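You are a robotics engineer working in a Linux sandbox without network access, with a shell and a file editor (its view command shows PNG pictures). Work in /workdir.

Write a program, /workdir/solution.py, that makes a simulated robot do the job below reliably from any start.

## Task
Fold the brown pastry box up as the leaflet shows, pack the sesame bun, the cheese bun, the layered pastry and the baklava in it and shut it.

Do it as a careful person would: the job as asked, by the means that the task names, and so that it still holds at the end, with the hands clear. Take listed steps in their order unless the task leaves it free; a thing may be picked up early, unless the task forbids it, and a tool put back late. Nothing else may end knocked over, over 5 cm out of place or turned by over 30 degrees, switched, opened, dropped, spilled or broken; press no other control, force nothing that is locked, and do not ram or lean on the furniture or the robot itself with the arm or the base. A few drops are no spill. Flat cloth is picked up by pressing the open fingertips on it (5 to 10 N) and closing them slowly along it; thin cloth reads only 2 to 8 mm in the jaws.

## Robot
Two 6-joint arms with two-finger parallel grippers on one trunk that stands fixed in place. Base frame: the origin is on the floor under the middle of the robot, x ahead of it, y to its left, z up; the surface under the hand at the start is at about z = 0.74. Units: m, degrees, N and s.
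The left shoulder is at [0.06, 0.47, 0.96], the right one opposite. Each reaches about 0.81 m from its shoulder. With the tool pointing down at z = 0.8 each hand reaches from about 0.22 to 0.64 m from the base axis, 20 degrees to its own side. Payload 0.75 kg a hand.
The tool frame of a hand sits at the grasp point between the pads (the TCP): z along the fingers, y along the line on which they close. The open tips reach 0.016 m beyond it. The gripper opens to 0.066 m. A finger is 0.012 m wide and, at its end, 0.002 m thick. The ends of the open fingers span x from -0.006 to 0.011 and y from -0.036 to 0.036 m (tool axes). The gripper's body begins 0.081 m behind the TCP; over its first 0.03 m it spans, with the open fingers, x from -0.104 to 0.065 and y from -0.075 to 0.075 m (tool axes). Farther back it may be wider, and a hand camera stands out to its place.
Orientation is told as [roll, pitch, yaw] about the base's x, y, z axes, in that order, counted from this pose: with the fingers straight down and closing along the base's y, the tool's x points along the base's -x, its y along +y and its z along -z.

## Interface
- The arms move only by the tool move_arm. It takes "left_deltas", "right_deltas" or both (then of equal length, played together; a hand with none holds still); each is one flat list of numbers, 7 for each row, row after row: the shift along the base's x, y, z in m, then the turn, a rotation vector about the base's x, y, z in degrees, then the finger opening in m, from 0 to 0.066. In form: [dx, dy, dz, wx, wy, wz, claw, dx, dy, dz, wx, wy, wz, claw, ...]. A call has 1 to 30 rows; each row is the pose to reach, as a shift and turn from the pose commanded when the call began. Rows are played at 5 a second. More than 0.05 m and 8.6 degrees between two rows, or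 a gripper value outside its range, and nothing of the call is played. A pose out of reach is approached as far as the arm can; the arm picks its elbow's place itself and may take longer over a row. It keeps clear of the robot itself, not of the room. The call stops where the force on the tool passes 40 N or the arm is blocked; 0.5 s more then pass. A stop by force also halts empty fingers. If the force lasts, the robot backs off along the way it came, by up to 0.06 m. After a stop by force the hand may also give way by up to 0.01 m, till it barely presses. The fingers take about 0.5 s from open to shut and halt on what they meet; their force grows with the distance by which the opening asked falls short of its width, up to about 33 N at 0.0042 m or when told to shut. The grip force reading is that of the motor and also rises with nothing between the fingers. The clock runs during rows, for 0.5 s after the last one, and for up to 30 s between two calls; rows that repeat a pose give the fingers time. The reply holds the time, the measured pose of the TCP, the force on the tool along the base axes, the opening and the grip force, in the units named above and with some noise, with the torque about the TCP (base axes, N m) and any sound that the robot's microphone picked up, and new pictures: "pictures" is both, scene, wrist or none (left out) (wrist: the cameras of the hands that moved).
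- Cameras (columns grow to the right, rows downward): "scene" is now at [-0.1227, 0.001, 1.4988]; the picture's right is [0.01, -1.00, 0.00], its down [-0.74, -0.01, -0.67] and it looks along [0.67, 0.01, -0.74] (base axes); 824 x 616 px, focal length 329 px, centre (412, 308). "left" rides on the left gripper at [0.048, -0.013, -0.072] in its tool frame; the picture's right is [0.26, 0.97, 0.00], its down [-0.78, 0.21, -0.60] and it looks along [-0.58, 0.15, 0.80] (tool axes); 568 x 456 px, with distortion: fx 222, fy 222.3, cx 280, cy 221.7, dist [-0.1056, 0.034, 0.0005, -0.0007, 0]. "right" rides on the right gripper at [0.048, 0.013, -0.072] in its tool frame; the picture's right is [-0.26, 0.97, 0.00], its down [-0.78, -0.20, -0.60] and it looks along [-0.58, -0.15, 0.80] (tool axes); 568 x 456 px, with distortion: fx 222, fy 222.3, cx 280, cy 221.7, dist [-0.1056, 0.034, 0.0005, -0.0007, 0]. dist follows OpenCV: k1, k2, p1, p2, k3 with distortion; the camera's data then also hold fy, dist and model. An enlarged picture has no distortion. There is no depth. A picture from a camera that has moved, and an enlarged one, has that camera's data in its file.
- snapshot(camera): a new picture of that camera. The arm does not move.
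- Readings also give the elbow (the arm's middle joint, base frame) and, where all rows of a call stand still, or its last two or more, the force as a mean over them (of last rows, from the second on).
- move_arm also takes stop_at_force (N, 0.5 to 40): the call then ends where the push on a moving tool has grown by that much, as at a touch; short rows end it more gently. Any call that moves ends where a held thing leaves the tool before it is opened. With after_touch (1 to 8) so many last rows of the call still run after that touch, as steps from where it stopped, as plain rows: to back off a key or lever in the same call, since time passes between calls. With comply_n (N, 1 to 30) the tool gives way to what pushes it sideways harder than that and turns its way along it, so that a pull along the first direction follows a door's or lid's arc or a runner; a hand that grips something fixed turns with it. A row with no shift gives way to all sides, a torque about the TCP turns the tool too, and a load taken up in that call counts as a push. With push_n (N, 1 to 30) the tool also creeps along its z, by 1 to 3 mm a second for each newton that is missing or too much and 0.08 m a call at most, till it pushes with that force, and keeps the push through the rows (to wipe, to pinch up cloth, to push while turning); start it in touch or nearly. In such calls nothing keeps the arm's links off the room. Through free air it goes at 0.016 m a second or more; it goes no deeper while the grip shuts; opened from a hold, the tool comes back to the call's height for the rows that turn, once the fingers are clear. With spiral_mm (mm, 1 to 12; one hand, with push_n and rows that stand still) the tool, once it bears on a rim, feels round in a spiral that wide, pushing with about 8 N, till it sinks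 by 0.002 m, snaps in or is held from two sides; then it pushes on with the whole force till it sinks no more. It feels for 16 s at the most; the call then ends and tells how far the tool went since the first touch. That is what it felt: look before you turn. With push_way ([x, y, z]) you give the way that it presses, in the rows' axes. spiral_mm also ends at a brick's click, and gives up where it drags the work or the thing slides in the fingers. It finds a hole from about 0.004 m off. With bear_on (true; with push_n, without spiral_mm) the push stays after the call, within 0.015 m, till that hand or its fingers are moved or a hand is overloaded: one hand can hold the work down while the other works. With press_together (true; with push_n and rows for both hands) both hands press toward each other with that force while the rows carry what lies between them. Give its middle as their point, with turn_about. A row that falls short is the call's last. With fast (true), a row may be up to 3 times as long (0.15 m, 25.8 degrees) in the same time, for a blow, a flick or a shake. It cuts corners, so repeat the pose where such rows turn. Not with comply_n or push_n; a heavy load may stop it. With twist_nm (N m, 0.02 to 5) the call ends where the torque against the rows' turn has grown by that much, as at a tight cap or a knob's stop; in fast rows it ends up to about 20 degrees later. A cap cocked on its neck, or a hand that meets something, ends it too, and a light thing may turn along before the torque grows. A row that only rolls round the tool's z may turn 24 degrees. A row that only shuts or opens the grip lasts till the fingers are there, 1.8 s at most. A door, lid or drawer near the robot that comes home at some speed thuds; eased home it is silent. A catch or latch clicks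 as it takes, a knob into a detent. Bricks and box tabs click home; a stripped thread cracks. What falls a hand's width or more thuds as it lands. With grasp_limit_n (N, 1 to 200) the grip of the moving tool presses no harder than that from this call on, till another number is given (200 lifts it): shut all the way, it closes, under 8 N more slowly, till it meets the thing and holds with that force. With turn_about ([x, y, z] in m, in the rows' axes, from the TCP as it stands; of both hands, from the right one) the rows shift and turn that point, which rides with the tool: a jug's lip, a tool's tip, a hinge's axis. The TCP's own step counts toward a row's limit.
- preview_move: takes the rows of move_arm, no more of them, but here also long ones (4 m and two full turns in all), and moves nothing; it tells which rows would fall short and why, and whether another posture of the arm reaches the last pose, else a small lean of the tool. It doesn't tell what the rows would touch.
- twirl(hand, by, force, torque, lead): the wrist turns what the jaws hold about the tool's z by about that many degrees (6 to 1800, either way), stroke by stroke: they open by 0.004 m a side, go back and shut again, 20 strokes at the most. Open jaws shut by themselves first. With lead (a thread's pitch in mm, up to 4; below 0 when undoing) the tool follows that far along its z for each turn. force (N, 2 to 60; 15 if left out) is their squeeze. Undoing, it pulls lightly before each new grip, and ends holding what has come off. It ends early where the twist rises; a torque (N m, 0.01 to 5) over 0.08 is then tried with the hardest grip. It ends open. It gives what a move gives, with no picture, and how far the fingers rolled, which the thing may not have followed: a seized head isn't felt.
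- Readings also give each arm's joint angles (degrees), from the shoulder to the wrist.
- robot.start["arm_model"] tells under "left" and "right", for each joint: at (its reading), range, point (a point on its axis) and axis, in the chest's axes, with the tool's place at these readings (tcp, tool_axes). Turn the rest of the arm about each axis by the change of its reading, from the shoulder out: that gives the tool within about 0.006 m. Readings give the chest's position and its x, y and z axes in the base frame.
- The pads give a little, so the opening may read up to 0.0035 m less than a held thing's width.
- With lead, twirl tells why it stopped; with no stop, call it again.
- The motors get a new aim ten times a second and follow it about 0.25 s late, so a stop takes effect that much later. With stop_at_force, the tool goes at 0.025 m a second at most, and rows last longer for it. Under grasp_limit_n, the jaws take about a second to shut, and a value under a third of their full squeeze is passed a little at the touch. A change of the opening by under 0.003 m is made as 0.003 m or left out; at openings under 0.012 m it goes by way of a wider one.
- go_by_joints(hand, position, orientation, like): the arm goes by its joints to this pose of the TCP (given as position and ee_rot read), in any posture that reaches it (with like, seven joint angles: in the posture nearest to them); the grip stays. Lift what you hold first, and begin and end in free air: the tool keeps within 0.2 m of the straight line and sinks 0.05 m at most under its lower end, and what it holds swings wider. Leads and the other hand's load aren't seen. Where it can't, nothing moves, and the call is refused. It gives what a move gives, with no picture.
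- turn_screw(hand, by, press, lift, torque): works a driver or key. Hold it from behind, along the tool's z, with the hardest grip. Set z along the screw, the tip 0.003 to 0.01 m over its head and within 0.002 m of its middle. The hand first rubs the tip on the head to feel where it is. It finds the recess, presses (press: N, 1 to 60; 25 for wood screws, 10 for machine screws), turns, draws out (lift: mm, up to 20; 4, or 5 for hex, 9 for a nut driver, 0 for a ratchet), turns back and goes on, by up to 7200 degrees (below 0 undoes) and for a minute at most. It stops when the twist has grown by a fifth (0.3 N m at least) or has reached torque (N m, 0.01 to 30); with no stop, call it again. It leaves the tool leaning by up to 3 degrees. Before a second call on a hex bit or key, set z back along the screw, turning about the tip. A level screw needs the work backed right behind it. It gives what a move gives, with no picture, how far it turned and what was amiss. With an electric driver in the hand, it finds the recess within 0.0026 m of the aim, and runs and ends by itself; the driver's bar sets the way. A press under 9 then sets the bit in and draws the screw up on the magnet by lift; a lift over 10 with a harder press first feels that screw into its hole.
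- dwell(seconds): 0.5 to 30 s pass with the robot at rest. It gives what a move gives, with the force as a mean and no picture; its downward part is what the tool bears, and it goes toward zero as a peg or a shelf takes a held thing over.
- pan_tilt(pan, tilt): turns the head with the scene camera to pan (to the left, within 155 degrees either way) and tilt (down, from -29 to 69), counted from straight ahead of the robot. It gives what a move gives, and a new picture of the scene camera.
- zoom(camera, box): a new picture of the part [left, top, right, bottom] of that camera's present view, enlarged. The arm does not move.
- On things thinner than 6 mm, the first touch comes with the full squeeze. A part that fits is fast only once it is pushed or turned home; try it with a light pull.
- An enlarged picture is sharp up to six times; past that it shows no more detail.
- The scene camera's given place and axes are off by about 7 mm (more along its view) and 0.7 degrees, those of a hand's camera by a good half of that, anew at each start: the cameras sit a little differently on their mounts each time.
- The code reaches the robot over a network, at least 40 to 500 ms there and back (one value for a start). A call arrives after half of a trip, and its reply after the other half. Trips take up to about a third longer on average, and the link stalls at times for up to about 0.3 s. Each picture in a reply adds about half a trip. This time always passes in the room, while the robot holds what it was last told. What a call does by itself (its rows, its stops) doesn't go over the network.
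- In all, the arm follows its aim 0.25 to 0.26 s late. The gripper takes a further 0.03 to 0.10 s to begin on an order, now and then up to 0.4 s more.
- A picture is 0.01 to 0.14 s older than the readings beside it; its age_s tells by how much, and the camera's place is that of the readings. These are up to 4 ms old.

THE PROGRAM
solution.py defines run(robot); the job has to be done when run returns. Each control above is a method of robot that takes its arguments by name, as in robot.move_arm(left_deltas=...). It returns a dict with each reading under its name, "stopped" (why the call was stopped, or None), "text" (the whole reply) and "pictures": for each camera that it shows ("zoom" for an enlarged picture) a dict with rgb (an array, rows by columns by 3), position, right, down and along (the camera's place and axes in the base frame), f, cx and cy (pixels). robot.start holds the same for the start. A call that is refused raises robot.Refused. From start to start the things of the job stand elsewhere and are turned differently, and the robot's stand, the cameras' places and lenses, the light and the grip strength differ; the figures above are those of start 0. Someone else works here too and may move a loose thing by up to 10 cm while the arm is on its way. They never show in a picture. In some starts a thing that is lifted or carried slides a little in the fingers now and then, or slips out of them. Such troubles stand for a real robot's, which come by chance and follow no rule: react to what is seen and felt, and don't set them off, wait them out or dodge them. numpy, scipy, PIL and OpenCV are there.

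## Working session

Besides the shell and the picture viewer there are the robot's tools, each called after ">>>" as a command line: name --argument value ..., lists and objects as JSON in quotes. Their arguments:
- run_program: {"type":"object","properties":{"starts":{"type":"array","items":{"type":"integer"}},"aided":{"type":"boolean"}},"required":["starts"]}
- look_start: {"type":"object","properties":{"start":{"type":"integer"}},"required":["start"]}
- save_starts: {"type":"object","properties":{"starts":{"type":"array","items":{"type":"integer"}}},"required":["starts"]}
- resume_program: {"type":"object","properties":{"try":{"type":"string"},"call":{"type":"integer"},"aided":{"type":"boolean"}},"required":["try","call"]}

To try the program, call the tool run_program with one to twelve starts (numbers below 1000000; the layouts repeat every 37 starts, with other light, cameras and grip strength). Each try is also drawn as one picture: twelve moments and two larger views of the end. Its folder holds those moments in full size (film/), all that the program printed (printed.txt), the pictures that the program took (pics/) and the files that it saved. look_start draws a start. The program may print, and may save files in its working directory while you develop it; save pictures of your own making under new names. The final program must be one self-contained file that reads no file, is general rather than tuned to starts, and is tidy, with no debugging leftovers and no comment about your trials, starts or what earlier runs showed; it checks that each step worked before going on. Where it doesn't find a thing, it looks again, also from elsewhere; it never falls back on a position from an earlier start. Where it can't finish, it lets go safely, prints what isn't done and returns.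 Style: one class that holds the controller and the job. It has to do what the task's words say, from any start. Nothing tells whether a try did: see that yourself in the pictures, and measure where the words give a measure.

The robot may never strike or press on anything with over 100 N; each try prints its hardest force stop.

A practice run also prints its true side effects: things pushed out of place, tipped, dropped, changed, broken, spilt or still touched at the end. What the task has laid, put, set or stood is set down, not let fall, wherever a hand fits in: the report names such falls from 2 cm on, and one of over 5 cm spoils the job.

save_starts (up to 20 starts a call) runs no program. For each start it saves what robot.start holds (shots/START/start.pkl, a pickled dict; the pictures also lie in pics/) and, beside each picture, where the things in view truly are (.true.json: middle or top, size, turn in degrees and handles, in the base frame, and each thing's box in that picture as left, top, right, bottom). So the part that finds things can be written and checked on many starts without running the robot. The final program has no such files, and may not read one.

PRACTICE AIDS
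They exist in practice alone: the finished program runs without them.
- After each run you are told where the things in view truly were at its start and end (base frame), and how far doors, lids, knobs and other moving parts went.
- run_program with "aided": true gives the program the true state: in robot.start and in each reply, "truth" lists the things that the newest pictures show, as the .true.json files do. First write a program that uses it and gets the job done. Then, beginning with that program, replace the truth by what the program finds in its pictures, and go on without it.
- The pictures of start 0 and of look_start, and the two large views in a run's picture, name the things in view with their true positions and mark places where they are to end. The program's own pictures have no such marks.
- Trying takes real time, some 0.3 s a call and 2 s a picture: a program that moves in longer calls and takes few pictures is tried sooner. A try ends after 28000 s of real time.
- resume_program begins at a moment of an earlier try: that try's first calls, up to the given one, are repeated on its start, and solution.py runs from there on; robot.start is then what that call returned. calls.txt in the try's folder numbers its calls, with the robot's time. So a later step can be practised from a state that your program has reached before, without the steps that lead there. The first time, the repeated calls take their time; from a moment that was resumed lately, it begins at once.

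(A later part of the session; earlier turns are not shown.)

```bash
cd /workdir && sed -n 330,560p src/a_math.py; cat src/b_pastry.py
```

```text
def edge_points(view, poses):
    """Both corners of each card edge as the view shows them, and the edge's direction."""
    T = poses[EDGES.panel]
    at, along, out = (np.einsum("nij,nj->ni", T[:, :3, :2], a) for a in (EDGES.at, EDGES.along, EDGES.out))
    at = at + T[:, :3, 3]
    to_eye = view.pose[:3, 3] - at
    face = T[:, :3, 2] * np.sign((T[:, :3, 2] * to_eye).sum(1))[:, None] * CARD / 2
    return at + face, np.where(((out * to_eye).sum(1) > 0)[:, None], at - face, at + face), along


def in_sight(view, poses, points):
    """Which edge points lie before the camera with no other panel in between."""
    eye = view.pose[:3, 3]
    seen = (points - eye) @ view.pose[:3, 2] > 0.02
    for i, T in enumerate(poses):
        a, b = (points - T[:3, 3]) @ T[:3, :3], (eye - T[:3, 3]) @ T[:3, :3]
        share = a[:, 2] / (a[:, 2] - b[2] + 1e-12)
        crossing = a[:, :2] + (b[:2] - a[:, :2]) * np.clip(share, 0, 1)[:, None]
        seen &= ~((EDGES.panel != i) & (share > 0) & (share < 1) & (np.abs(a[:, 2]) > 0.002) & (panel_at(crossing) == i))
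    return seen


def edge_contrast(view, pose, folds, reach):
    """Contrast of the picture at each pixel offset across each visible edge point of the model."""
    poses = panel_poses(pose, folds)
    near, far, along = edge_points(view, poses)
    a, b = project(view, near), project(view, far)
    use = in_sight(view, poses, near) & (~EDGES.crease | (np.abs(folds[EDGES.panel]) > 25))
    index = np.flatnonzero(use & (sample(view.hidden, a[None], 1)[0] < 0.01))
    a, b = a[index], b[index]
    if not len(index):
        return index, a, a, np.zeros((0, 2 * reach + 1))
    tangent = project(view, near[index] + along[index] * 0.002) - a
    length = np.linalg.norm(tangent, axis=1, keepdims=True) + 1e-9
    normal = tangent[:, ::-1] * (1, -1) / length
    tangent *= np.minimum(1, 4 / length)
    contrast = 0
    for corner in (a, b):
        pixels = corner[:, None] + normal[:, None] * np.arange(-reach - 1, reach + 2.0)[:, None]
        strip = np.mean([sample(view.log, pixels + tangent[:, None] * k) for k in (-1, -0.5, 0, 0.5, 1)], 0)
        strength = contrast_of(strip[:, 2:] - strip[:, :-2])
        contrast = contrast + np.where(sample(view.hidden, pixels, 1)[:, 1:-1] > 0.01, 0, strength) / 2
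    return index, a, normal, contrast


def fit_box(views, pose, folds, spread, free=(), fold_spread=20, reaches=(12, 8, 5, 3, 3)):
    """Draws the model onto the edges in the pictures by moving the box and turning the creases in free."""
    free = list(free)
    prior = np.r_[spread, [fold_spread] * len(free)] ** -2.0
    x, information = np.zeros(len(prior)), np.diag(prior)
    hit, panel = np.zeros(0), np.zeros(0, int)

    def state(x):
        turned = folds.copy()
        turned[free] += x[6:]
        return rigid(turn(x[3:6]) @ pose[:3, :3], pose[:3, 3] + x[:3]), turned

    steps = np.r_[[1e-4] * 3, [0.02] * 3, [0.1] * len(free)]
    for reach in reaches:
        varied = [panel_poses(*state(x + step)) for step in np.diag(steps)]
        offsets, found = np.arange(-reach, reach + 1.0), []
        for view in views:
            index, a, normal, contrast = edge_contrast(view, *state(x), reach)
            merit = np.minimum(contrast, 0.3) * np.exp(-0.6 * (offsets / reach) ** 2) + contrast * 1e-3
            best = np.clip(merit.argmax(1), 1, 2 * reach - 1)
            before, peak, after = (contrast[np.arange(len(index)), best + k] for k in (-1, 0, 1))
            miss = offsets[best] + np.clip((before - after) / np.minimum(before - 2 * peak + after, -1e-6) / 2, -0.5, 0.5)
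            slopes = [((project(view, edge_points(view, p)[0][index]) - a) * normal).sum(1) for p in varied]
            found.append((np.array(slopes).T / steps, miss, np.clip((peak - 0.025) / 0.08, 0, 1), EDGES.panel[index]))
        J, miss, trust, panel = (np.concatenate(column) for column in zip(*found))
        change = np.zeros(len(x))
        for slack in (reach, reach / 2, reach / 3, reach / 3):
            weight = 0.25 * trust / (1 + ((miss - J @ change) / max(slack, 1)) ** 2) ** 2
            information = J.T @ (J * weight[:, None]) + np.diag(prior)
            change = np.linalg.solve(information, J.T @ (weight * miss) - prior * x)
        x = x + change
        hit = trust * (np.abs(miss - J @ change) < 1.5)
    fitted_pose, fitted_folds = state(x)
    return SimpleNamespace(pose=fitted_pose, folds=fitted_folds, covariance=np.linalg.inv(information),
                           hits=hit.sum(), quality=hit.sum() / max(len(hit), 20),
                           panel_quality=(np.bincount(panel, hit, PANEL_COUNT) + 2) / (np.bincount(panel, None, PANEL_COUNT) + 2))


def support(views, pose, folds):
    """How much of the model's outline meets an edge in the pictures beyond chance; edges that coincide count once."""
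    total = 0
    for view in views:
        _, pixels, _, contrast = edge_contrast(view, pose, folds, 2)
        crowd = np.exp(-cdist(pixels, pixels, "sqeuclidean") / 40).sum(1)
        total += ((np.clip((contrast.max(1, initial=0) - 0.025) / 0.08, 0, 1) - 0.4) / crowd).sum()
    return total


def with_angles(folds, angles):
    folds = folds.copy()
    folds[list(angles)] = list(angles.values())
    return folds


def fit_on_table(views, pose, folds, free=(), reaches=(8, 5, 3, 3)):
    fit = fit_box(views, pose, folds, (0.01, 0.01, 1e-4, 0.01, 0.01, 3), free, reaches=reaches)
    fit.pose = flat_pose(*place_of(fit.pose))
    return fit


def fit_place(views, pose, folds):
    """The card has so many parallel edges that the fit is also tried a little to each side."""
    fit = fit_on_table(views, pose, folds, reaches=(20, 12, 8, 5, 3, 3))
    others = [fit_on_table(views, fit.pose @ rigid(np.eye(3), 0.008 * way), folds) for way in (X, -X, Y, -Y)]
    return max([fit] + others, key=lambda fit: fit.hits)


def creases_in(questions):
    return sorted({panel for states in questions for panel in states[0]})


def sure_part(folds, questions):
    """The model without the panels that hang on the creases in question."""
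    return with_angles(folds, dict.fromkeys(creases_in(questions), np.nan))


def best_answers(views, pose, folds, states, count):
    """The best of the states that differ clearly from one another."""
    best = []
    for tried in sorted((with_angles(folds, state) for state in states), key=lambda tried: -support(views, pose, tried)):
        if len(best) < count and all(np.nanmax(np.abs(tried - other)) > 14 for other in best):
            best.append(tried)
    return best


def fit_state(views, pose, folds, questions):
    """Fits the place, then the creases: from what is expected, unless other answers to the questions are clearly better."""
    sure = sure_part(folds, questions)
    fit = fit_place(views, pose, sure)
    if not questions:
        return fit
    pose, asked = fit.pose, creases_in(questions)
    answers = best_answers(views, pose, sure, questions[0], 3)
    for states in questions[1:]:
        answers = [best_answers(views, pose, answer, states, 1)[0] for answer in answers]
    fits = [fit_on_table(views, pose, start, asked) for start in [folds] + answers]
    return max(fits, key=lambda fit: support(views, fit.pose, fit.folds) + 20 * fit.panel_quality[asked].min() + 5 * (fit is fits[0]))


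def top_view(view, image, xs, ys, height=0.0):
    """The image as seen from straight above, rows along x and columns along y."""
    x, y = np.meshgrid(xs, ys, indexing="ij")
    return sample(image, project(view, np.stack([x, y, np.full(x.shape, TABLE + height)], -1)))


def edge_maps(view, hidden, middle, span, cell, rating):
    """The table seen from above, rated as an edge of each of 24 directions from the colours to its left and right."""
    xs, ys = (np.arange(-span, span, cell) + x for x in middle[:2])
    seen = cv2.erode(top_view(view, 1 - hidden, xs, ys), np.ones((5, 5))) > 0.5
    sides = [cv2.GaussianBlur(top_view(view, view.log, xs - s * cell, ys + c * cell), (0, 0), 0.7)
             for c, s in zip(*cos_sin(np.arange(0, 360, 15)))]
    edges = [cv2.dilate(edge * seen, np.ones((3, 3))) for edge in rating(np.array(sides), np.roll(sides, 12, 0))]
    return SimpleNamespace(edges=edges, seen=seen, corner=(xs[0], ys[0]), cell=cell, eye=view.pose[:3, 3])


def edge_votes(maps, points, ways, shifts):
    """For each shift along x and y, how well edge points with their directions meet the edges in the maps."""
    votes = np.zeros((len(shifts), len(shifts)))
    for ray, way in zip(points - maps.eye, ways):
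        scale, way = (TABLE - maps.eye[2]) / min(ray[2], -0.01), way - ray * way[2] / min(ray[2], -0.01)
        rows, columns = (np.round((maps.eye[k] + (ray[k] + shifts) * scale - maps.corner[k]) / maps.cell).astype(int)
                         for k in (0, 1))
        edge = maps.edges[round(np.degrees(np.arctan2(way[1], way[0])) / 15) % 24]
        votes += edge.take(rows, 0, mode="clip").take(columns, 1, mode="clip")
    return votes


def card_edge_rating(left, right):
    across = contrast_of(left - right)
    return np.clip((across - np.roll(across, 6, 0)) / 0.08, 0, 1)


def search_box(view, pose, folds, span, yaws):
    """Shifts and turns the model over the table and gives the poses that meet most edges of the picture."""
    maps = edge_maps(view, view.hidden, pose[:3, 3], span + 0.45, 0.003, card_edge_rating)
    maps.edges = [(edge - cv2.blur(edge, (21, 21))) * maps.seen for edge in maps.edges]
    shifts, found = np.arange(-span, span, 0.006), []
    for yaw in yaws:
        turned = rigid(turn(yaw * Z) @ pose[:3, :3], pose[:3, 3])
        poses = panel_poses(turned, folds)
        points, _, along = edge_points(view, poses)
        use = np.flatnonzero(in_sight(view, poses, points) & (~EDGES.crease | (np.abs(folds[EDGES.panel]) > 25)))[::2]
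        votes = edge_votes(maps, points[use], along[use], shifts)
        i, j = np.unravel_index(votes.argmax(), votes.shape)
        found.append((votes[i, j], rigid(turned[:3, :3], turned[:3, 3] + vec(shifts[i], shifts[j], 0))))
    return [place for _, place in sorted(found, key=lambda item: -item[0])[:4]]


def free_room(view, blank):
    """A map of the distance from the grey and white things that share the table with the blank, below 0 within them."""
    cell = 0.004
    xs, ys = np.arange(PLATFORM_X + 0.06, 0.85, cell), np.arange(-0.5, 0.75, cell)
    yellow, seen = top_view(view, yellowness(view.log), xs, ys), top_view(view, 1 - view.black, xs, ys) > 0.5
    on_blank = panel_at((np.stack(np.meshgrid(xs, ys, indexing="ij"), -1) - blank[:2, 3]) @ blank[:2, :2]) >= 0
    seen &= cv2.dilate(on_blank.astype(np.uint8), np.ones((5, 5))) == 0
    grey = cv2.morphologyEx((seen & (yellow < 0.45 * np.median(yellow[seen]))).astype(np.uint8), cv2.MORPH_OPEN, np.ones((2, 2)))
    taken = np.zeros_like(grey)
    for contour in cv2.findContours(grey, cv2.RETR_EXTERNAL, cv2.CHAIN_APPROX_SIMPLE)[0]:
        hull = cv2.convexHull(contour)
        if 0.004 / cell ** 2 < cv2.contourArea(hull) < 2.5 * cv2.contourArea(contour):
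            cv2.fillConvexPoly(taken, hull, 1)
    outside, inside = (cv2.distanceTransform(mask, cv2.DIST_L2, 5) for mask in (1 - taken, taken))
    return SimpleNamespace(distance=np.minimum(outside - inside, 25) * np.float32(cell), corner=(ys[0], xs[0]), cell=cell)


def front_edge(view):
    """The x at which the table ends toward the robot or passes out of sight: there the picture turns dark."""
    xs = np.arange(0.46, PLATFORM_X, -0.002)
    light = np.percentile(top_view(view, view.rgb[..., 0], xs, np.arange(-0.3, 0.6, 0.004)), 30, axis=1)
    return xs[40:][np.argmax(np.r_[light[40:-1] < 0.65 * np.median(light[:40]), True])]


def room_at(room, points):
    return sample(room.distance, ((points[:, 1::-1] - room.corner) / room.cell)[None], 1)[0]


# ---------------------------------------------------------------- pastries

PASTRY_BASE = 0.003                       # pan and card lift a pastry by about as much


def pastry_kind(name, width, length, height, domed):
    """A convex model: a dome on an oval or a block, with its length along y."""
    if domed:
        c, s = cos_sin(np.arange(0, 360, 15))
        rings = ((0.04, 0.71), (0.11, 0.93), (0.19, 1.0), (0.47, 0.95), (0.71, 0.81), (0.89, 0.58), (0.99, 0.25))
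        points = np.vstack([np.c_[c * radius, s * radius, np.full(len(c), 2 * z)] for z, radius in rings])
    else:
        points = np.array([(x, y, z) for x in (-1, 1) for y in (-1, 1) for z in (0, 2)])
    return SimpleNamespace(name=name, width=width, length=length, height=height,
                           points=points * (width / 2, length / 2, height / 2) + PASTRY_BASE * Z)


BUN = pastry_kind("bun", 0.053, 0.069, 0.031, True)
LAYERED = pastry_kind("layered pastry", 0.046, 0.056, 0.027, False)
BAKLAVA = pastry_kind("baklava", 0.038, 0.048, 0.025, False)
PLACES_IN_BOX = ((BUN, vec(0.031, 0.029)), (BUN, vec(-0.031, -0.031)), (LAYERED, vec(-0.033, 0.039)), (BAKLAVA, vec(0.037, -0.037)))


def pastry_edge_rating(inside, outside):
    """From 0 to 1: a pastry has a sharp outline and nothing grey within it, whereas its pan is grey."""
    warm_inside, warm_outside = (np.clip((yellowness(side) - 0.1) / 0.15, 0, 1) for side in (inside, outside))
    return warm_inside * (0.75 * np.tanh(contrast_of(inside - outside) / 0.3) + 0.25 * (1 - warm_outside))


def pastry_outline(view, kind, place, count=60):
    """Points along the outline that a pastry at (x, y, yaw, lift) shows to the view, and their directions."""
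    points = apply(flat_pose(*place[:3]), kind.points) + place[3] * Z
    hull = cv2.convexHull(project(view, points).astype(np.float32), returnPoints=False)[:, 0]
    ring = points[np.r_[hull, hull[0]]]
    run = np.r_[0, np.cumsum(np.linalg.norm(np.diff(project(view, ring), axis=0), axis=1))]
    outline = np.column_stack([np.interp(np.linspace(0, run[-1], count, endpoint=False), run, column) for column in ring.T])
    return outline, np.roll(outline, 1, 0) - np.roll(outline, -1, 0)


def pastry_match(view, kind, place):
    points, _ = pastry_outline(view, kind, place)
    outline = project(view, points)
    outward = (np.roll(outline, -1, 0) - np.roll(outline, 1, 0))[:, ::-1] * (1, -1)
    outward *= view.focal[0] / np.linalg.norm(points[0] - view.pose[:3, 3]) / (np.linalg.norm(outward, axis=1)[:, None] + 1e-9)
    offsets = outward * vec(0.0007, 0.0015, 0.003)[:, None, None]
    match = pastry_edge_rating(sample(view.log, outline - offsets), sample(view.log, outline + offsets))
    return np.where(sample(view.black, outline + offsets, 1) > 0.01, 0.35, match).mean()


def colours_on(view, place):
    grid = np.arange(-0.018, 0.018, 0.001)
    return top_view(view, view.log, place[0] + grid, place[1] + grid, 0.022 + place[3])


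def shows_green(view, place):
    """The baklava alone has green in it."""
    log = colours_on(view, place)
    return ((log[..., 1] - log[..., 0] > 0.04) & (yellowness(log) > 0.2)).mean() > 0.015


def fit_pastry(view, kind, place):
    steps = np.diag([0.001, 0.001, 3, 0])[:3]
    for size in (3, 1):
        result = minimize(lambda change: -pastry_match(view, kind, place + change @ steps), NONE, method="Nelder-Mead",
                          options=dict(initial_simplex=np.vstack([NONE, np.eye(3) * size]), xatol=0.2, fatol=0.002))
        place = place + result.x @ steps
    return SimpleNamespace(kind=kind, xy=place[:2], yaw=place[2], lift=place[3], match=-result.fun,
                           redness=np.mean(colours_on(view, place) @ vec(1, -1, 0)))


def find_pastries(view, middle, span, lift=0.0):
    """All that looks like a pastry within span of a point, the best first; lift is its height over the table."""
    maps, shifts = edge_maps(view, view.black, middle, span + 0.13, 0.002, pastry_edge_rating), np.arange(-span, span, 0.002)
    yaws, fits = np.arange(0, 180, 10), []
    for kind in (BUN, LAYERED, BAKLAVA):
        votes = np.array([edge_votes(maps, *pastry_outline(view, kind, (*middle[:2], yaw, lift)), shifts) for yaw in yaws])
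        peaks = np.argwhere(votes == maximum_filter(votes, (7, 5, 5), mode="wrap"))
        peaks = peaks[np.argsort(-votes[tuple(peaks.T)])[:150]]
        places = [vec(middle[0] + shifts[i], middle[1] + shifts[j], yaws[k], lift) for k, i, j in peaks]
        places = [place for place in places if shows_green(view, place) == (kind is BAKLAVA)]
        places.sort(key=lambda place: -pastry_match(view, kind, place))
        fits += [fit_pastry(view, kind, place) for place in places[:12]]
    found = []
    for fit in sorted(fits, key=lambda fit: -fit.match):
        if fit.match > 0.55 and all(np.linalg.norm(fit.xy - other.xy) > 0.035 for other in found):
            found.append(fit)
    return found


def find_again(view, pastry):
    """The pastry in a close view, also if it has come to lie on something; None if it is not there."""
    fits = []
    for lift in np.arange(0, 0.033, 0.004):
        if all(fit.match < 0.85 for fit in fits):
            fits += [fit for fit in find_pastries(view, pastry.xy, 0.035, lift) if fit.kind is pastry.kind]
    return max(fits, key=lambda fit: fit.match - 3 * fit.lift, default=None)
```

>>> run_program --starts '[20,21,22,23,24,25,26,27,28,29,30,31]'

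```text
start 20: the program ran to its end; ended at 964 s after 394 calls; force stops 0; side effects: none; picture: runs/099_start20/film.png
truly, at the start (base frame, m): brown pastry box middle [0.422, 0.155, 0.741], turned -23.0 degrees; sesame bun middle [0.405, -0.379, 0.759], turned 95.0 degrees; brown pastry box inside top [0.423, 0.157, 0.743], turned -23.0 degrees; cheese bun middle [0.294, -0.306, 0.759], turned 95.0 degrees; layered pastry middle [0.398, -0.297, 0.757], turned 95.0 degrees; baklava middle [0.301, -0.388, 0.756], turned 95.0 degrees; brown pastry box inner wall middle [0.353, -0.008, 0.741], turned to -0.0 degrees (shut 90.0, open 0.0); brown pastry box wall top middle [0.364, 0.019, 0.741], turned to -0.0 degrees (shut 90.0, open 0.0); brown pastry box front wall middle [0.376, 0.046, 0.741], turned to -0.0 degrees (shut 90.0, open 0.0); brown pastry box left front ear middle [0.272, 0.091, 0.741], turned to -0.0 degrees (shut 90.0, open 0.0); brown pastry box right front ear middle [0.48, 0.003, 0.741], turned to -0.0 degrees (shut 90.0, open 0.0); brown pastry box left side middle [0.318, 0.199, 0.741], turned to -0.0 degrees (shut 90.0, open 0.0); brown pastry box right side middle [0.526, 0.111, 0.741], turned to -0.0 degrees (shut 90.0, open 0.0); pastry pan middle [0.35, -0.342, 0.744], turned 95.0 degrees; brown pastry box back wall middle [0.469, 0.264, 0.741], turned to -0.0 degrees (shut 90.0, open 0.0); brown pastry box left back ear middle [0.364, 0.308, 0.741], turned to 0.0 degrees (shut 90.0, open 0.0)
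truly, at the end (base frame, m): brown pastry box middle [0.346, 0.101, 0.741], turned -1.0 degrees; brown pastry box inside top [0.346, 0.102, 0.743], turned -1.0 degrees; pastry pan middle [0.35, -0.342, 0.744], turned 95.0 degrees; brown pastry box back wall middle [0.348, 0.194, 0.768], turned to 87.6 degrees (shut 90.0, open 0.0); brown pastry box left back ear middle [0.291, 0.19, 0.768], turned to 89.5 degrees (shut 90.0, open 0.0); red napkin middle [0.629, 0.575, 0.761], its own corners [[0.613, 0.574, 0.751], [0.718, 0.58, 0.741], [0.581, 0.512, 0.752], [0.524, 0.561, 0.741]], 18% lying open; brown pastry box right back ear middle [0.405, 0.188, 0.768], turned to 89.5 degrees (shut 90.0, open 0.0)
truly, parts that move: brown pastry box inner wall turns from 90 (shut) to 0 (open) degrees: -0 at the start, -0 to 109.7 on the way, 87.2 at the end; brown pastry box wall top turns from 90 (shut) to 0 (open) degrees: -0 at the start, -0.1 to 95 on the way, 92.1 at the end; brown pastry box front wall turns from 90 (shut) to 0 (open) degrees: -0 at the start, -1.4 to 90.5 on the way, 89.5 at the end; brown pastry box left front ear turns from 90 (shut) to 0 (open) degrees: -0 at the start, -78.1 to 152.2 on the way, 89.6 at the end; brown pastry box right front ear turns from 90 (shut) to 0 (open) degrees: -0 at the start, -72.6 to 150.9 on the way, 89.6 at the end; brown pastry box left side turns from 90 (shut) to 0 (open) degrees: -0 at the start, -0 to 160.9 on the way, 89.9 at the end; brown pastry box right side turns from 90 (shut) to 0 (open) degrees: -0 at the start, -0 to 159.2 on the way, 89.9 at the end; brown pastry box back wall turns from 90 (shut) to 0 (open) degrees: -0 at the start, -0.1 to 87.6 on the way, 87.6 at the end
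The box is folded, packed and shut.

start 21: the program ran to its end; ended at 1107 s after 393 calls; force stops 0; side effects: none; picture: runs/099_start21/film.png
truly, at the start (base frame, m): brown pastry box middle [0.465, 0.188, 0.741], turned -30.0 degrees; sesame bun middle [0.451, -0.264, 0.759], turned -38.0 degrees; brown pastry box inside top [0.466, 0.189, 0.743], turned -30.0 degrees; cheese bun middle [0.579, -0.232, 0.759], turned -38.0 degrees; layered pastry middle [0.516, -0.314, 0.757], turned -38.0 degrees; baklava middle [0.514, -0.182, 0.756], turned -38.0 degrees; brown pastry box inner wall middle [0.377, 0.034, 0.741], turned to 0.0 degrees (shut 90.0, open 0.0); brown pastry box left front ear middle [0.309, 0.142, 0.741], turned to -0.0 degrees (shut 90.0, open 0.0); brown pastry box wall top middle [0.391, 0.059, 0.741], turned to -0.0 degrees (shut 90.0, open 0.0); brown pastry box front wall middle [0.406, 0.085, 0.741], turned to -0.0 degrees (shut 90.0, open 0.0); pastry pan middle [0.515, -0.248, 0.744], turned -38.0 degrees; brown pastry box left side middle [0.367, 0.244, 0.741], turned to -0.0 degrees (shut 90.0, open 0.0); brown pastry box right front ear middle [0.505, 0.03, 0.741], turned to -0.0 degrees (shut 90.0, open 0.0); brown pastry box right side middle [0.563, 0.131, 0.741], turned to 0.0 degrees (shut 90.0, open 0.0)
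truly, at the end (base frame, m): brown pastry box middle [0.347, 0.102, 0.742], turned 0.0 degrees; brown pastry box inside top [0.347, 0.104, 0.743], turned 0.0 degrees; brown pastry box back wall middle [0.347, 0.195, 0.768], turned to 87.6 degrees (shut 90.0, open 0.0); brown pastry box left back ear middle [0.289, 0.19, 0.768], turned to 89.5 degrees (shut 90.0, open 0.0); brown pastry box right back ear middle [0.404, 0.19, 0.768], turned to 89.5 degrees (shut 90.0, open 0.0)
truly, parts that move: brown pastry box inner wall turns from 90 (shut) to 0 (open) degrees: 0 at the start, 0 to 110 on the way, 84.4 at the end; brown pastry box left front ear turns from 90 (shut) to 0 (open) degrees: -0 at the start, -77.6 to 151.7 on the way, 89.6 at the end; brown pastry box wall top turns from 90 (shut) to 0 (open) degrees: -0 at the start, -0.1 to 95 on the way, 94.9 at the end; brown pastry box front wall turns from 90 (shut) to 0 (open) degrees: -0 at the start, -1 to 90.4 on the way, 89.5 at the end; brown pastry box left side turns from 90 (shut) to 0 (open) degrees: -0 at the start, -0 to 160.7 on the way, 89.9 at the end; brown pastry box right front ear turns from 90 (shut) to 0 (open) degrees: -0 at the start, -72.7 to 152.6 on the way, 89.6 at the end; brown pastry box right side turns from 90 (shut) to 0 (open) degrees: 0 at the start, 0 to 159.3 on the way, 90 at the end; brown pastry box left lid wing turns from 90 (shut) to 0 (open) degrees: 0 at the start, -0.9 to 158.7 on the way, 90 at the end
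The box is folded, packed and shut.

start 22: the program ran to its end; ended at 1000 s after 395 calls; force stops 0; side effects: none; picture: runs/099_start22/film.png
truly, at the start (base frame, m): brown pastry box middle [0.288, 0.116, 0.741], turned 22.0 degrees; sesame bun middle [0.341, -0.274, 0.759], turned -15.0 degrees; brown pastry box inside top [0.287, 0.118, 0.743], turned 22.0 degrees; cheese bun middle [0.447, -0.194, 0.759], turned -15.0 degrees; layered pastry middle [0.421, -0.295, 0.757], turned -15.0 degrees; baklava middle [0.367, -0.174, 0.756], turned -15.0 degrees; pastry pan middle [0.394, -0.234, 0.744], turned -15.0 degrees; brown pastry box front wall middle [0.333, 0.007, 0.741], turned to -0.0 degrees (shut 90.0, open 0.0); brown pastry box wall top middle [0.344, -0.021, 0.741], turned to -0.0 degrees (shut 90.0, open 0.0); brown pastry box left side middle [0.183, 0.073, 0.741], turned to 0.0 degrees (shut 90.0, open 0.0); brown pastry box left front ear middle [0.228, -0.036, 0.741], turned to -0.0 degrees (shut 90.0, open 0.0); brown pastry box inner wall middle [0.356, -0.048, 0.741], turned to -0.0 degrees (shut 90.0, open 0.0); brown pastry box right side middle [0.393, 0.159, 0.741], turned to -0.0 degrees (shut 90.0, open 0.0); brown pastry box right front ear middle [0.437, 0.05, 0.741], turned to -0.0 degrees (shut 90.0, open 0.0); brown pastry box back wall middle [0.243, 0.225, 0.741], turned to -0.0 degrees (shut 90.0, open 0.0); brown pastry box right back ear middle [0.348, 0.268, 0.741], turned to 0.0 degrees (shut 90.0, open 0.0)
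truly, at the end (base frame, m): brown pastry box middle [0.35, 0.1, 0.741], turned -1.0 degrees; brown pastry box inside top [0.35, 0.101, 0.743], turned -1.0 degrees; red napkin middle [0.529, 0.675, 0.761], its own corners [[0.513, 0.675, 0.751], [0.618, 0.68, 0.741], [0.481, 0.612, 0.752], [0.424, 0.661, 0.741]], 18% lying open; pastry pan middle [0.394, -0.234, 0.744], turned -15.0 degrees; brown pastry box back wall middle [0.351, 0.192, 0.768], turned to 87.6 degrees (shut 90.0, open 0.0); brown pastry box left back ear middle [0.293, 0.189, 0.768], turned to 89.5 degrees (shut 90.0, open 0.0); brown pastry box right back ear middle [0.408, 0.188, 0.768], turned to 89.5 degrees (shut 90.0, open 0.0)
truly, parts that move: brown pastry box front wall turns from 90 (shut) to 0 (open) degrees: -0 at the start, -1.9 to 90.5 on the way, 89.5 at the end; brown pastry box wall top turns from 90 (shut) to 0 (open) degrees: -0 at the start, -0.1 to 94.9 on the way, 89.8 at the end; brown pastry box left side turns from 90 (shut) to 0 (open) degrees: 0 at the start, 0 to 160.6 on the way, 89.6 at the end; brown pastry box left front ear turns from 90 (shut) to 0 (open) degrees: -0 at the start, -77 to 152 on the way, 89.6 at the end; brown pastry box inner wall turns from 90 (shut) to 0 (open) degrees: -0 at the start, -0 to 109.7 on the way, 89.5 at the end; brown pastry box right side turns from 90 (shut) to 0 (open) degrees: -0 at the start, -0 to 160.1 on the way, 89.9 at the end; brown pastry box right front ear turns from 90 (shut) to 0 (open) degrees: -0 at the start, -75.5 to 152 on the way, 89.6 at the end; brown pastry box back wall turns from 90 (shut) to 0 (open) degrees: -0 at the start, -0 to 87.6 on the way, 87.6 at the end
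The box is folded, packed and shut.

start 23: the program ran to its end; ended at 1018 s after 382 calls; force stops 0; side effects: none; picture: runs/099_start23/film.png
truly, at the start (base frame, m): brown pastry box middle [0.448, 0.069, 0.741], turned 3.0 degrees; sesame bun middle [0.402, -0.274, 0.759], turned -89.0 degrees; brown pastry box inside top [0.448, 0.071, 0.743], turned 3.0 degrees; cheese bun middle [0.507, -0.355, 0.759], turned -89.0 degrees; layered pastry middle [0.403, -0.356, 0.757], turned -89.0 degrees; baklava middle [0.506, -0.273, 0.756], turned -89.0 degrees; brown pastry box left side middle [0.335, 0.064, 0.741], turned to 0.0 degrees (shut 90.0, open 0.0); pastry pan middle [0.455, -0.315, 0.744], turned -89.0 degrees; brown pastry box left front ear middle [0.341, -0.054, 0.741], turned to -0.0 degrees (shut 90.0, open 0.0); brown pastry box left back ear middle [0.329, 0.181, 0.741], turned to 0.0 degrees (shut 90.0, open 0.0); brown pastry box front wall middle [0.454, -0.049, 0.741], turned to -0.0 degrees (shut 90.0, open 0.0); brown pastry box wall top middle [0.455, -0.079, 0.741], turned to -0.0 degrees (shut 90.0, open 0.0); brown pastry box back wall middle [0.442, 0.187, 0.741], turned to -0.0 degrees (shut 90.0, open 0.0); brown pastry box inner wall middle [0.457, -0.108, 0.741], turned to -0.0 degrees (shut 90.0, open 0.0); brown pastry box left lid wing middle [0.334, 0.299, 0.741], turned to 0.0 degrees (shut 90.0, open 0.0); brown pastry box right side middle [0.561, 0.075, 0.741], turned to 0.0 degrees (shut 90.0, open 0.0)
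truly, at the end (base frame, m): brown pastry box middle [0.349, 0.104, 0.741], turned 0.0 degrees; brown pastry box inside top [0.349, 0.106, 0.743], turned 0.0 degrees; pastry pan middle [0.455, -0.315, 0.744], turned -89.0 degrees; brown pastry box back wall middle [0.349, 0.196, 0.768], turned to 89.6 degrees (shut 90.0, open 0.0); brown pastry box left back ear middle [0.292, 0.193, 0.768], turned to 89.6 degrees (shut 90.0, open 0.0); brown pastry box right back ear middle [0.406, 0.193, 0.768], turned to 89.6 degrees (shut 90.0, open 0.0)
truly, parts that move: brown pastry box left side turns from 90 (shut) to 0 (open) degrees: 0 at the start, 0 to 160.8 on the way, 89.5 at the end; brown pastry box left front ear turns from 90 (shut) to 0 (open) degrees: -0 at the start, -77.7 to 150.5 on the way, 89.6 at the end; brown pastry box left back ear turns from 90 (shut) to 0 (open) degrees: 0 at the start, -77.6 to 156.4 on the way, 89.6 at the end; brown pastry box front wall turns from 90 (shut) to 0 (open) degrees: -0 at the start, -2.5 to 90.5 on the way, 89.5 at the end; brown pastry box wall top turns from 90 (shut) to 0 (open) degrees: -0 at the start, -0.1 to 95 on the way, 89.8 at the end; brown pastry box back wall turns from 90 (shut) to 0 (open) degrees: -0 at the start, -0 to 89.6 on the way, 89.6 at the end; brown pastry box inner wall turns from 90 (shut) to 0 (open) degrees: -0 at the start, -0 to 109.9 on the way, 89.4 at the end; brown pastry box left lid wing turns from 90 (shut) to 0 (open) degrees: 0 at the start, 0 to 157.7 on the way, 89.3 at the end
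The box is folded, packed and shut.

start 24: the program ran to its end; ended at 829 s after 366 calls; force stops 1, the hardest at 40 N; side effects: none; picture: runs/099_start24/film.png
truly, at the start (base frame, m): brown pastry box middle [0.403, -0.021, 0.741], turned 15.0 degrees; sesame bun middle [0.332, -0.276, 0.759], turned -139.0 degrees; brown pastry box inside top [0.402, -0.019, 0.743], turned 15.0 degrees; cheese bun middle [0.338, -0.408, 0.759], turned -139.0 degrees; layered pastry middle [0.27, -0.329, 0.757], turned -139.0 degrees; baklava middle [0.4, -0.355, 0.756], turned -139.0 degrees; brown pastry box left side middle [0.293, -0.049, 0.741], turned to 0.0 degrees (shut 90.0, open 0.0); brown pastry box left back ear middle [0.264, 0.065, 0.741], turned to 0.0 degrees (shut 90.0, open 0.0); brown pastry box back wall middle [0.373, 0.094, 0.741], turned to -0.0 degrees (shut 90.0, open 0.0); pastry pan middle [0.335, -0.342, 0.744], turned -139.0 degrees; brown pastry box left front ear middle [0.323, -0.163, 0.741], turned to -0.0 degrees (shut 90.0, open 0.0); brown pastry box front wall middle [0.432, -0.135, 0.741], turned to -0.0 degrees (shut 90.0, open 0.0); brown pastry box left lid wing middle [0.244, 0.181, 0.741], turned to 0.0 degrees (shut 90.0, open 0.0); brown pastry box wall top middle [0.44, -0.164, 0.741], turned to -0.0 degrees (shut 90.0, open 0.0); brown pastry box lid middle [0.344, 0.203, 0.741], turned to 0.0 degrees (shut 90.0, open 0.0); brown pastry box right side middle [0.512, 0.008, 0.741], turned to 0.0 degrees (shut 90.0, open 0.0)
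truly, at the end (base frame, m): brown pastry box middle [0.358, 0.15, 0.741], turned 1.0 degrees; sesame bun middle [0.332, -0.276, 0.759], turned -139.0 degrees; brown pastry box inside top [0.358, 0.152, 0.743], turned 1.0 degrees; cheese bun middle [0.338, -0.408, 0.759], turned -139.0 degrees; layered pastry middle [0.27, -0.329, 0.757], turned -139.0 degrees; baklava middle [0.4, -0.355, 0.756], turned -139.0 degrees; brown pastry box lid flap middle [0.354, 0.49, 0.745], turned to 0.0 degrees (shut 90.0, open 0.0); brown pastry box left lid wing middle [0.252, 0.383, 0.745], turned to 1.2 degrees (shut 90.0, open 0.0); brown pastry box lid middle [0.355, 0.381, 0.744], turned to -2.0 degrees (shut 90.0, open 0.0); pastry pan middle [0.335, -0.342, 0.744], turned -139.0 degrees; brown pastry box right lid wing middle [0.458, 0.386, 0.744], turned to 0.1 degrees (shut 90.0, open 0.0); brown pastry box left back ear middle [0.299, 0.239, 0.769], turned to 87.6 degrees (shut 90.0, open 0.0); brown pastry box back wall middle [0.357, 0.268, 0.743], turned to 2.4 degrees (shut 90.0, open 0.0); red napkin middle [0.579, 0.575, 0.761], its own corners [[0.563, 0.575, 0.751], [0.668, 0.58, 0.741], [0.531, 0.512, 0.752], [0.474, 0.561, 0.741]], 18% lying open; brown pastry box right back ear middle [0.414, 0.24, 0.768], turned to 87.2 degrees (shut 90.0, open 0.0)
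truly, parts that move: brown pastry box left side turns from 90 (shut) to 0 (open) degrees: 0 at the start, 0 to 160 on the way, 88.2 at the end; brown pastry box left back ear turns from 90 (shut) to 0 (open) degrees: 0 at the start, -75 to 156.2 on the way, 87.6 at the end; brown pastry box back wall turns from 90 (shut) to 0 (open) degrees: -0 at the start, -0 to 18.4 on the way, 2.4 at the end; brown pastry box left front ear turns from 90 (shut) to 0 (open) degrees: -0 at the start, -75.1 to 150.6 on the way, 85.9 at the end; brown pastry box front wall turns from 90 (shut) to 0 (open) degrees: -0 at the start, -3.7 to 90.5 on the way, 51.9 at the end; brown pastry box left lid wing turns from 90 (shut) to 0 (open) degrees: 0 at the start, 0 to 1.4 on the way, 1.2 at the end; brown pastry box wall top turns from 90 (shut) to 0 (open) degrees: -0 at the start, -0.1 to 95.8 on the way, 32.2 at the end; brown pastry box lid turns from 90 (shut) to 0 (open) degrees: 0 at the start, -2.1 to 0 on the way, -2 at the end
Starting over, as the arm was stopped: stopped in row 23 (left hand): the force on the tool passed its limit at 40 N (the readings are from after the stop); the commanded pose is now the measured one.
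Stopped, as the front wall does not lock. Not done: building the front wall, raising the back wall, folding the wings, folding the flap, packing the pastries, shutting the lid.

start 25: the program ran to its end; ended at 974 s after 380 calls; force stops 0; side effects: none; picture: runs/099_start25/film.png
truly, at the start (base frame, m): brown pastry box middle [0.395, 0.227, 0.741], turned -6.0 degrees; sesame bun middle [0.52, -0.075, 0.759], turned -160.0 degrees; brown pastry box inside top [0.395, 0.228, 0.743], turned -6.0 degrees; cheese bun middle [0.48, -0.201, 0.759], turned -160.0 degrees; layered pastry middle [0.443, -0.104, 0.757], turned -160.0 degrees; baklava middle [0.556, -0.173, 0.756], turned -160.0 degrees; pastry pan middle [0.5, -0.138, 0.744], turned -160.0 degrees; brown pastry box left front ear middle [0.271, 0.121, 0.741], turned to -0.0 degrees (shut 90.0, open 0.0); brown pastry box front wall middle [0.383, 0.109, 0.741], turned to -0.0 degrees (shut 90.0, open 0.0); brown pastry box left side middle [0.282, 0.238, 0.741], turned to 0.0 degrees (shut 90.0, open 0.0); brown pastry box wall top middle [0.38, 0.079, 0.741], turned to -0.0 degrees (shut 90.0, open 0.0); brown pastry box inner wall middle [0.378, 0.05, 0.741], turned to -0.0 degrees (shut 90.0, open 0.0); brown pastry box right front ear middle [0.496, 0.098, 0.741], turned to -0.0 degrees (shut 90.0, open 0.0); brown pastry box right side middle [0.508, 0.215, 0.741], turned to 0.0 degrees (shut 90.0, open 0.0); brown pastry box left back ear middle [0.294, 0.355, 0.741], turned to 0.0 degrees (shut 90.0, open 0.0); brown pastry box back wall middle [0.407, 0.344, 0.741], turned to -0.0 degrees (shut 90.0, open 0.0)
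truly, at the end (base frame, m): brown pastry box middle [0.351, 0.097, 0.741], turned -3.0 degrees; brown pastry box inside top [0.352, 0.099, 0.743], turned -3.0 degrees; brown pastry box left back ear middle [0.298, 0.188, 0.768], turned to 89.5 degrees (shut 90.0, open 0.0); brown pastry box back wall middle [0.356, 0.19, 0.768], turned to 87.6 degrees (shut 90.0, open 0.0); brown pastry box right back ear middle [0.413, 0.183, 0.768], turned to 89.5 degrees (shut 90.0, open 0.0)
truly, parts that move: brown pastry box left front ear turns from 90 (shut) to 0 (open) degrees: -0 at the start, -74.9 to 152.5 on the way, 89.6 at the end; brown pastry box front wall turns from 90 (shut) to 0 (open) degrees: -0 at the start, -0.4 to 90.4 on the way, 89.5 at the end; brown pastry box left side turns from 90 (shut) to 0 (open) degrees: 0 at the start, 0 to 159.9 on the way, 89.8 at the end; brown pastry box wall top turns from 90 (shut) to 0 (open) degrees: -0 at the start, -0.1 to 95 on the way, 94.8 at the end; brown pastry box inner wall turns from 90 (shut) to 0 (open) degrees: -0 at the start, -0 to 110 on the way, 84.4 at the end; brown pastry box right front ear turns from 90 (shut) to 0 (open) degrees: -0 at the start, -75.8 to 150 on the way, 89.6 at the end; brown pastry box right side turns from 90 (shut) to 0 (open) degrees: 0 at the start, 0 to 160.2 on the way, 89.9 at the end; brown pastry box left back ear turns from 90 (shut) to 0 (open) degrees: 0 at the start, -74.9 to 153.7 on the way, 89.5 at the end
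The box is folded, packed and shut.

start 26: the program ran to its end; ended at 1160 s after 444 calls; force stops 1, the hardest at 40 N; side effects: none; picture: runs/099_start26/film.png
truly, at the start (base frame, m): brown pastry box middle [0.365, 0.082, 0.741], turned 21.0 degrees; sesame bun middle [0.513, -0.363, 0.759], turned 29.0 degrees; brown pastry box inside top [0.365, 0.083, 0.743], turned 21.0 degrees; cheese bun middle [0.533, -0.232, 0.759], turned 29.0 degrees; layered pastry middle [0.584, -0.322, 0.757], turned 29.0 degrees; baklava middle [0.462, -0.272, 0.756], turned 29.0 degrees; brown pastry box front wall middle [0.408, -0.029, 0.741], turned to -0.0 degrees (shut 90.0, open 0.0); brown pastry box left side middle [0.26, 0.041, 0.741], turned to 0.0 degrees (shut 90.0, open 0.0); brown pastry box wall top middle [0.418, -0.057, 0.741], turned to -0.0 degrees (shut 90.0, open 0.0); brown pastry box left front ear middle [0.302, -0.069, 0.741], turned to -0.0 degrees (shut 90.0, open 0.0); brown pastry box inner wall middle [0.429, -0.084, 0.741], turned to -0.0 degrees (shut 90.0, open 0.0); brown pastry box right side middle [0.471, 0.122, 0.741], turned to -0.0 degrees (shut 90.0, open 0.0); brown pastry box right front ear middle [0.513, 0.012, 0.741], turned to -0.0 degrees (shut 90.0, open 0.0); brown pastry box back wall middle [0.323, 0.192, 0.741], turned to -0.0 degrees (shut 90.0, open 0.0); brown pastry box left back ear middle [0.218, 0.151, 0.741], turned to 0.0 degrees (shut 90.0, open 0.0); pastry pan middle [0.523, -0.297, 0.744], turned 29.0 degrees
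truly, at the end (base frame, m): brown pastry box middle [0.348, 0.098, 0.741], turned -1.0 degrees; brown pastry box inside top [0.348, 0.1, 0.743], turned -1.0 degrees; brown pastry box back wall middle [0.349, 0.191, 0.768], turned to 87.6 degrees (shut 90.0, open 0.0); brown pastry box left back ear middle [0.291, 0.187, 0.768], turned to 89.5 degrees (shut 90.0, open 0.0); pastry pan middle [0.523, -0.297, 0.744], turned 29.0 degrees; brown pastry box right back ear middle [0.406, 0.186, 0.768], turned to 89.5 degrees (shut 90.0, open 0.0)
truly, parts that move: brown pastry box front wall turns from 90 (shut) to 0 (open) degrees: -0 at the start, -3.1 to 90.5 on the way, 89.5 at the end; brown pastry box left side turns from 90 (shut) to 0 (open) degrees: 0 at the start, 0 to 160.7 on the way, 89.5 at the end; brown pastry box wall top turns from 90 (shut) to 0 (open) degrees: -0 at the start, -0.1 to 95 on the way, 92 at the end; brown pastry box left front ear turns from 90 (shut) to 0 (open) degrees: -0 at the start, -77.5 to 151.8 on the way, 89.6 at the end; brown pastry box inner wall turns from 90 (shut) to 0 (open) degrees: -0 at the start, -0 to 110.1 on the way, 87.2 at the end; brown pastry box right side turns from 90 (shut) to 0 (open) degrees: -0 at the start, -0 to 160.6 on the way, 89.9 at the end; brown pastry box right front ear turns from 90 (shut) to 0 (open) degrees: -0 at the start, -77 to 148.6 on the way, 89.6 at the end; brown pastry box back wall turns from 90 (shut) to 0 (open) degrees: -0 at the start, -0.1 to 87.6 on the way, 87.6 at the end
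Starting over, as the arm was stopped: stopped in row 3 (left hand): the force on the tool passed its limit at 40 N (the readings are from after the stop); the commanded pose is now the measured one.
Starting over, as the arm was stopped: stopped in row 21 (right hand): the held thing left the tool; the commanded pose is now the measured one.
The box is folded, packed and shut.

start 27: the program ran to its end; ended at 1404 s after 569 calls; force stops 0; side effects: none; picture: runs/099_start27/film.png
truly, at the start (base frame, m): brown pastry box middle [0.296, 0.02, 0.741], turned -11.0 degrees; sesame bun middle [0.405, -0.283, 0.759], turned -102.0 degrees; brown pastry box inside top [0.297, 0.022, 0.743], turned -11.0 degrees; cheese bun middle [0.49, -0.384, 0.759], turned -102.0 degrees; layered pastry middle [0.388, -0.363, 0.757], turned -102.0 degrees; baklava middle [0.506, -0.304, 0.756], turned -102.0 degrees; brown pastry box front wall middle [0.274, -0.096, 0.741], turned to -0.0 degrees (shut 90.0, open 0.0); brown pastry box left side middle [0.185, 0.042, 0.741], turned to -0.0 degrees (shut 90.0, open 0.0); brown pastry box wall top middle [0.268, -0.125, 0.741], turned to -0.0 degrees (shut 90.0, open 0.0); brown pastry box right side middle [0.408, -0.001, 0.741], turned to 0.0 degrees (shut 90.0, open 0.0); brown pastry box right front ear middle [0.385, -0.117, 0.741], turned to -0.0 degrees (shut 90.0, open 0.0); brown pastry box inner wall middle [0.263, -0.154, 0.741], turned to -0.0 degrees (shut 90.0, open 0.0); brown pastry box back wall middle [0.319, 0.136, 0.741], turned to -0.0 degrees (shut 90.0, open 0.0); brown pastry box left back ear middle [0.208, 0.157, 0.741], turned to 0.0 degrees (shut 90.0, open 0.0); brown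 pastry box right back ear middle [0.43, 0.114, 0.741], turned to 0.0 degrees (shut 90.0, open 0.0); pastry pan middle [0.447, -0.333, 0.744], turned -102.0 degrees
truly, at the end (base frame, m): brown pastry box middle [0.347, 0.098, 0.741], turned -1.0 degrees; sesame bun middle [0.379, 0.127, 0.758], turned 179.0 degrees; brown pastry box inside top [0.347, 0.1, 0.743], turned -1.0 degrees; cheese bun middle [0.315, 0.072, 0.758], turned -2.0 degrees; layered pastry middle [0.388, -0.363, 0.757], turned -102.0 degrees; baklava middle [0.383, 0.057, 0.755], turned -1.0 degrees; brown pastry box lid flap middle [0.35, 0.314, 0.928], turned to 79.8 degrees (shut 90.0, open 0.0); brown pastry box lid middle [0.35, 0.283, 0.841], turned to 27.4 degrees (shut 90.0, open 0.0); brown pastry box left lid wing middle [0.267, 0.269, 0.855], turned to 89.8 degrees (shut 90.0, open 0.0); brown pastry box right lid wing middle [0.431, 0.266, 0.855], turned to 90.0 degrees (shut 90.0, open 0.0); pastry pan middle [0.447, -0.333, 0.744], turned -102.0 degrees; red napkin middle [0.579, 0.575, 0.761], its own corners [[0.563, 0.575, 0.751], [0.668, 0.58, 0.741], [0.531, 0.512, 0.752], [0.474, 0.561, 0.741]], 18% lying open; brown pastry box back wall middle [0.349, 0.213, 0.755], turned to 29.8 degrees (shut 90.0, open 0.0); brown pastry box left back ear middle [0.291, 0.188, 0.768], turned to 89.1 degrees (shut 90.0, open 0.0); brown pastry box right back ear middle [0.406, 0.188, 0.768], turned to 85.6 degrees (shut 90.0, open 0.0)
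truly, parts that move: brown pastry box front wall turns from 90 (shut) to 0 (open) degrees: -0 at the start, -3.9 to 90.5 on the way, 89.5 at the end; brown pastry box left side turns from 90 (shut) to 0 (open) degrees: -0 at the start, -0 to 160.9 on the way, 90 at the end; brown pastry box wall top turns from 90 (shut) to 0 (open) degrees: -0 at the start, -0.1 to 94.9 on the way, 94 at the end; brown pastry box right side turns from 90 (shut) to 0 (open) degrees: 0 at the start, 0 to 160 on the way, 89.8 at the end; brown pastry box right front ear turns from 90 (shut) to 0 (open) degrees: -0 at the start, -75.2 to 148.6 on the way, 89.6 at the end; brown pastry box inner wall turns from 90 (shut) to 0 (open) degrees: -0 at the start, -0 to 109.9 on the way, 85.3 at the end; brown pastry box back wall turns from 90 (shut) to 0 (open) degrees: -0 at the start, -0 to 51.3 on the way, 29.8 at the end; brown pastry box left back ear turns from 90 (shut) to 0 (open) degrees: 0 at the start, -78.2 to 156.7 on the way, 89.1 at the end
Starting over, as a pastry is not in sight.
Starting over, as a pastry is not in sight.
Starting over, as a pastry is not in sight.
Starting over, as a pastry is not in sight.
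Starting over, as a pastry is not in sight.
Starting over, as a pastry is not in sight.
Starting over, as a pastry is not in sight.
Starting over, as a pastry is not in sight.
Starting over, as a pastry is not in sight.
Starting over, as a pastry is not in sight.
Starting over, as a pastry is not in sight.
Stopped, as not all four pastries are in the box. Not done: packing the pastries, shutting the lid.

start 28: the program ran to its end; ended at 1488 s after 523 calls; force stops 0; side effects: order borek broken; picture: runs/099_start28/film.png
truly, at the start (base frame, m): brown pastry box middle [0.267, 0.039, 0.741], turned -17.0 degrees; sesame bun middle [0.468, -0.407, 0.759], turned 89.0 degrees; brown pastry box inside top [0.267, 0.041, 0.743], turned -17.0 degrees; cheese bun middle [0.365, -0.324, 0.759], turned 89.0 degrees; layered pastry middle [0.469, -0.325, 0.757], turned 89.0 degrees; baklava middle [0.364, -0.406, 0.756], turned 89.0 degrees; brown pastry box front wall middle [0.231, -0.074, 0.741], turned to -0.0 degrees (shut 90.0, open 0.0); brown pastry box right side middle [0.375, 0.005, 0.741], turned to 0.0 degrees (shut 90.0, open 0.0); brown pastry box right front ear middle [0.339, -0.107, 0.741], turned to -0.0 degrees (shut 90.0, open 0.0); brown pastry box wall top middle [0.222, -0.102, 0.741], turned to -0.0 degrees (shut 90.0, open 0.0); brown pastry box inner wall middle [0.214, -0.13, 0.741], turned to -0.0 degrees (shut 90.0, open 0.0); brown pastry box left side middle [0.159, 0.073, 0.741], turned to 0.0 degrees (shut 90.0, open 0.0); brown pastry box back wall middle [0.302, 0.152, 0.741], turned to -0.0 degrees (shut 90.0, open 0.0); brown pastry box right back ear middle [0.409, 0.118, 0.741], turned to 0.0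 degrees (shut 90.0, open 0.0); brown pastry box left back ear middle [0.194, 0.185, 0.741], turned to 0.0 degrees (shut 90.0, open 0.0); pastry pan middle [0.417, -0.366, 0.744], turned 89.0 degrees
truly, at the end (base frame, m): brown pastry box middle [0.359, 0.112, 0.741], turned 0.0 degrees; brown pastry box inside top [0.359, 0.114, 0.743], turned 0.0 degrees; pastry pan middle [0.418, -0.366, 0.744], turned 89.0 degrees; red napkin middle [0.523, 0.575, 0.757], its own corners [[0.512, 0.572, 0.75], [0.618, 0.58, 0.741], [0.434, 0.528, 0.741], [0.424, 0.561, 0.74]], 19% lying open; brown pastry box left back ear middle [0.302, 0.201, 0.768], turned to 89.5 degrees (shut 90.0, open 0.0); brown pastry box back wall middle [0.359, 0.205, 0.768], turned to 87.6 degrees (shut 90.0, open 0.0); brown pastry box right back ear middle [0.416, 0.2, 0.768], turned to 89.5 degrees (shut 90.0, open 0.0)
truly, parts that move: brown pastry box front wall turns from 90 (shut) to 0 (open) degrees: -0 at the start, -1.5 to 90.4 on the way, 89.5 at the end; brown pastry box right side turns from 90 (shut) to 0 (open) degrees: 0 at the start, 0 to 160 on the way, 90 at the end; brown pastry box right front ear turns from 90 (shut) to 0 (open) degrees: -0 at the start, -75.1 to 153.7 on the way, 89.6 at the end; brown pastry box wall top turns from 90 (shut) to 0 (open) degrees: -0 at the start, -0.1 to 95.1 on the way, 93.6 at the end; brown pastry box inner wall turns from 90 (shut) to 0 (open) degrees: -0 at the start, -0 to 109.1 on the way, 85.6 at the end; brown pastry box left side turns from 90 (shut) to 0 (open) degrees: 0 at the start, 0 to 160.4 on the way, 90.4 at the end; brown pastry box back wall turns from 90 (shut) to 0 (open) degrees: -0 at the start, -0 to 87.6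 on the way, 87.6 at the end; brown pastry box right back ear turns from 90 (shut) to 0 (open) degrees: 0 at the start, -75.1 to 156.1 on the way, 89.5 at the end
Starting over, as the box has slipped out of the jaws.
Starting over, as the arm was stopped: stopped in row 4 (right hand): the held thing left the tool; the commanded pose is now the measured one.
Starting over, as the bun has slipped out.
Starting over, as the bun has slipped out.
Starting over, as the bun has slipped out.
Starting over, as the arm was stopped: stopped in row 18 (right hand): the held thing left the tool; the commanded pose is now the measured one.
Starting over, as the arm was stopped: stopped in row 7 (right hand): the held thing left the tool; the commanded pose is now the measured one.
The box is folded, packed and shut.

start 29: the program ran to its end; ended at 964 s after 384 calls; force stops 0; side effects: none; picture: runs/099_start29/film.png
truly, at the start (base frame, m): brown pastry box middle [0.322, 0.042, 0.741], turned 18.0 degrees; sesame bun middle [0.365, -0.419, 0.759], turned 71.0 degrees; brown pastry box inside top [0.321, 0.043, 0.743], turned 18.0 degrees; cheese bun middle [0.293, -0.308, 0.759], turned 71.0 degrees; layered pastry middle [0.392, -0.341, 0.757], turned 71.0 degrees; baklava middle [0.267, -0.385, 0.756], turned 71.0 degrees; brown pastry box left side middle [0.214, 0.007, 0.741], turned to -0.0 degrees (shut 90.0, open 0.0); brown pastry box front wall middle [0.358, -0.071, 0.741], turned to -0.0 degrees (shut 90.0, open 0.0); brown pastry box left front ear middle [0.25, -0.105, 0.741], turned to -0.0 degrees (shut 90.0, open 0.0); brown pastry box wall top middle [0.367, -0.099, 0.741], turned to -0.0 degrees (shut 90.0, open 0.0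); brown pastry box inner wall middle [0.376, -0.127, 0.741], turned to -0.0 degrees (shut 90.0, open 0.0); brown pastry box back wall middle [0.285, 0.154, 0.741], turned to -0.0 degrees (shut 90.0, open 0.0); brown pastry box right side middle [0.429, 0.077, 0.741], turned to -0.0 degrees (shut 90.0, open 0.0); brown pastry box left back ear middle [0.178, 0.119, 0.741], turned to 0.0 degrees (shut 90.0, open 0.0); brown pastry box right front ear middle [0.465, -0.035, 0.741], turned to -0.0 degrees (shut 90.0, open 0.0); pastry pan middle [0.329, -0.363, 0.744], turned 71.0 degrees
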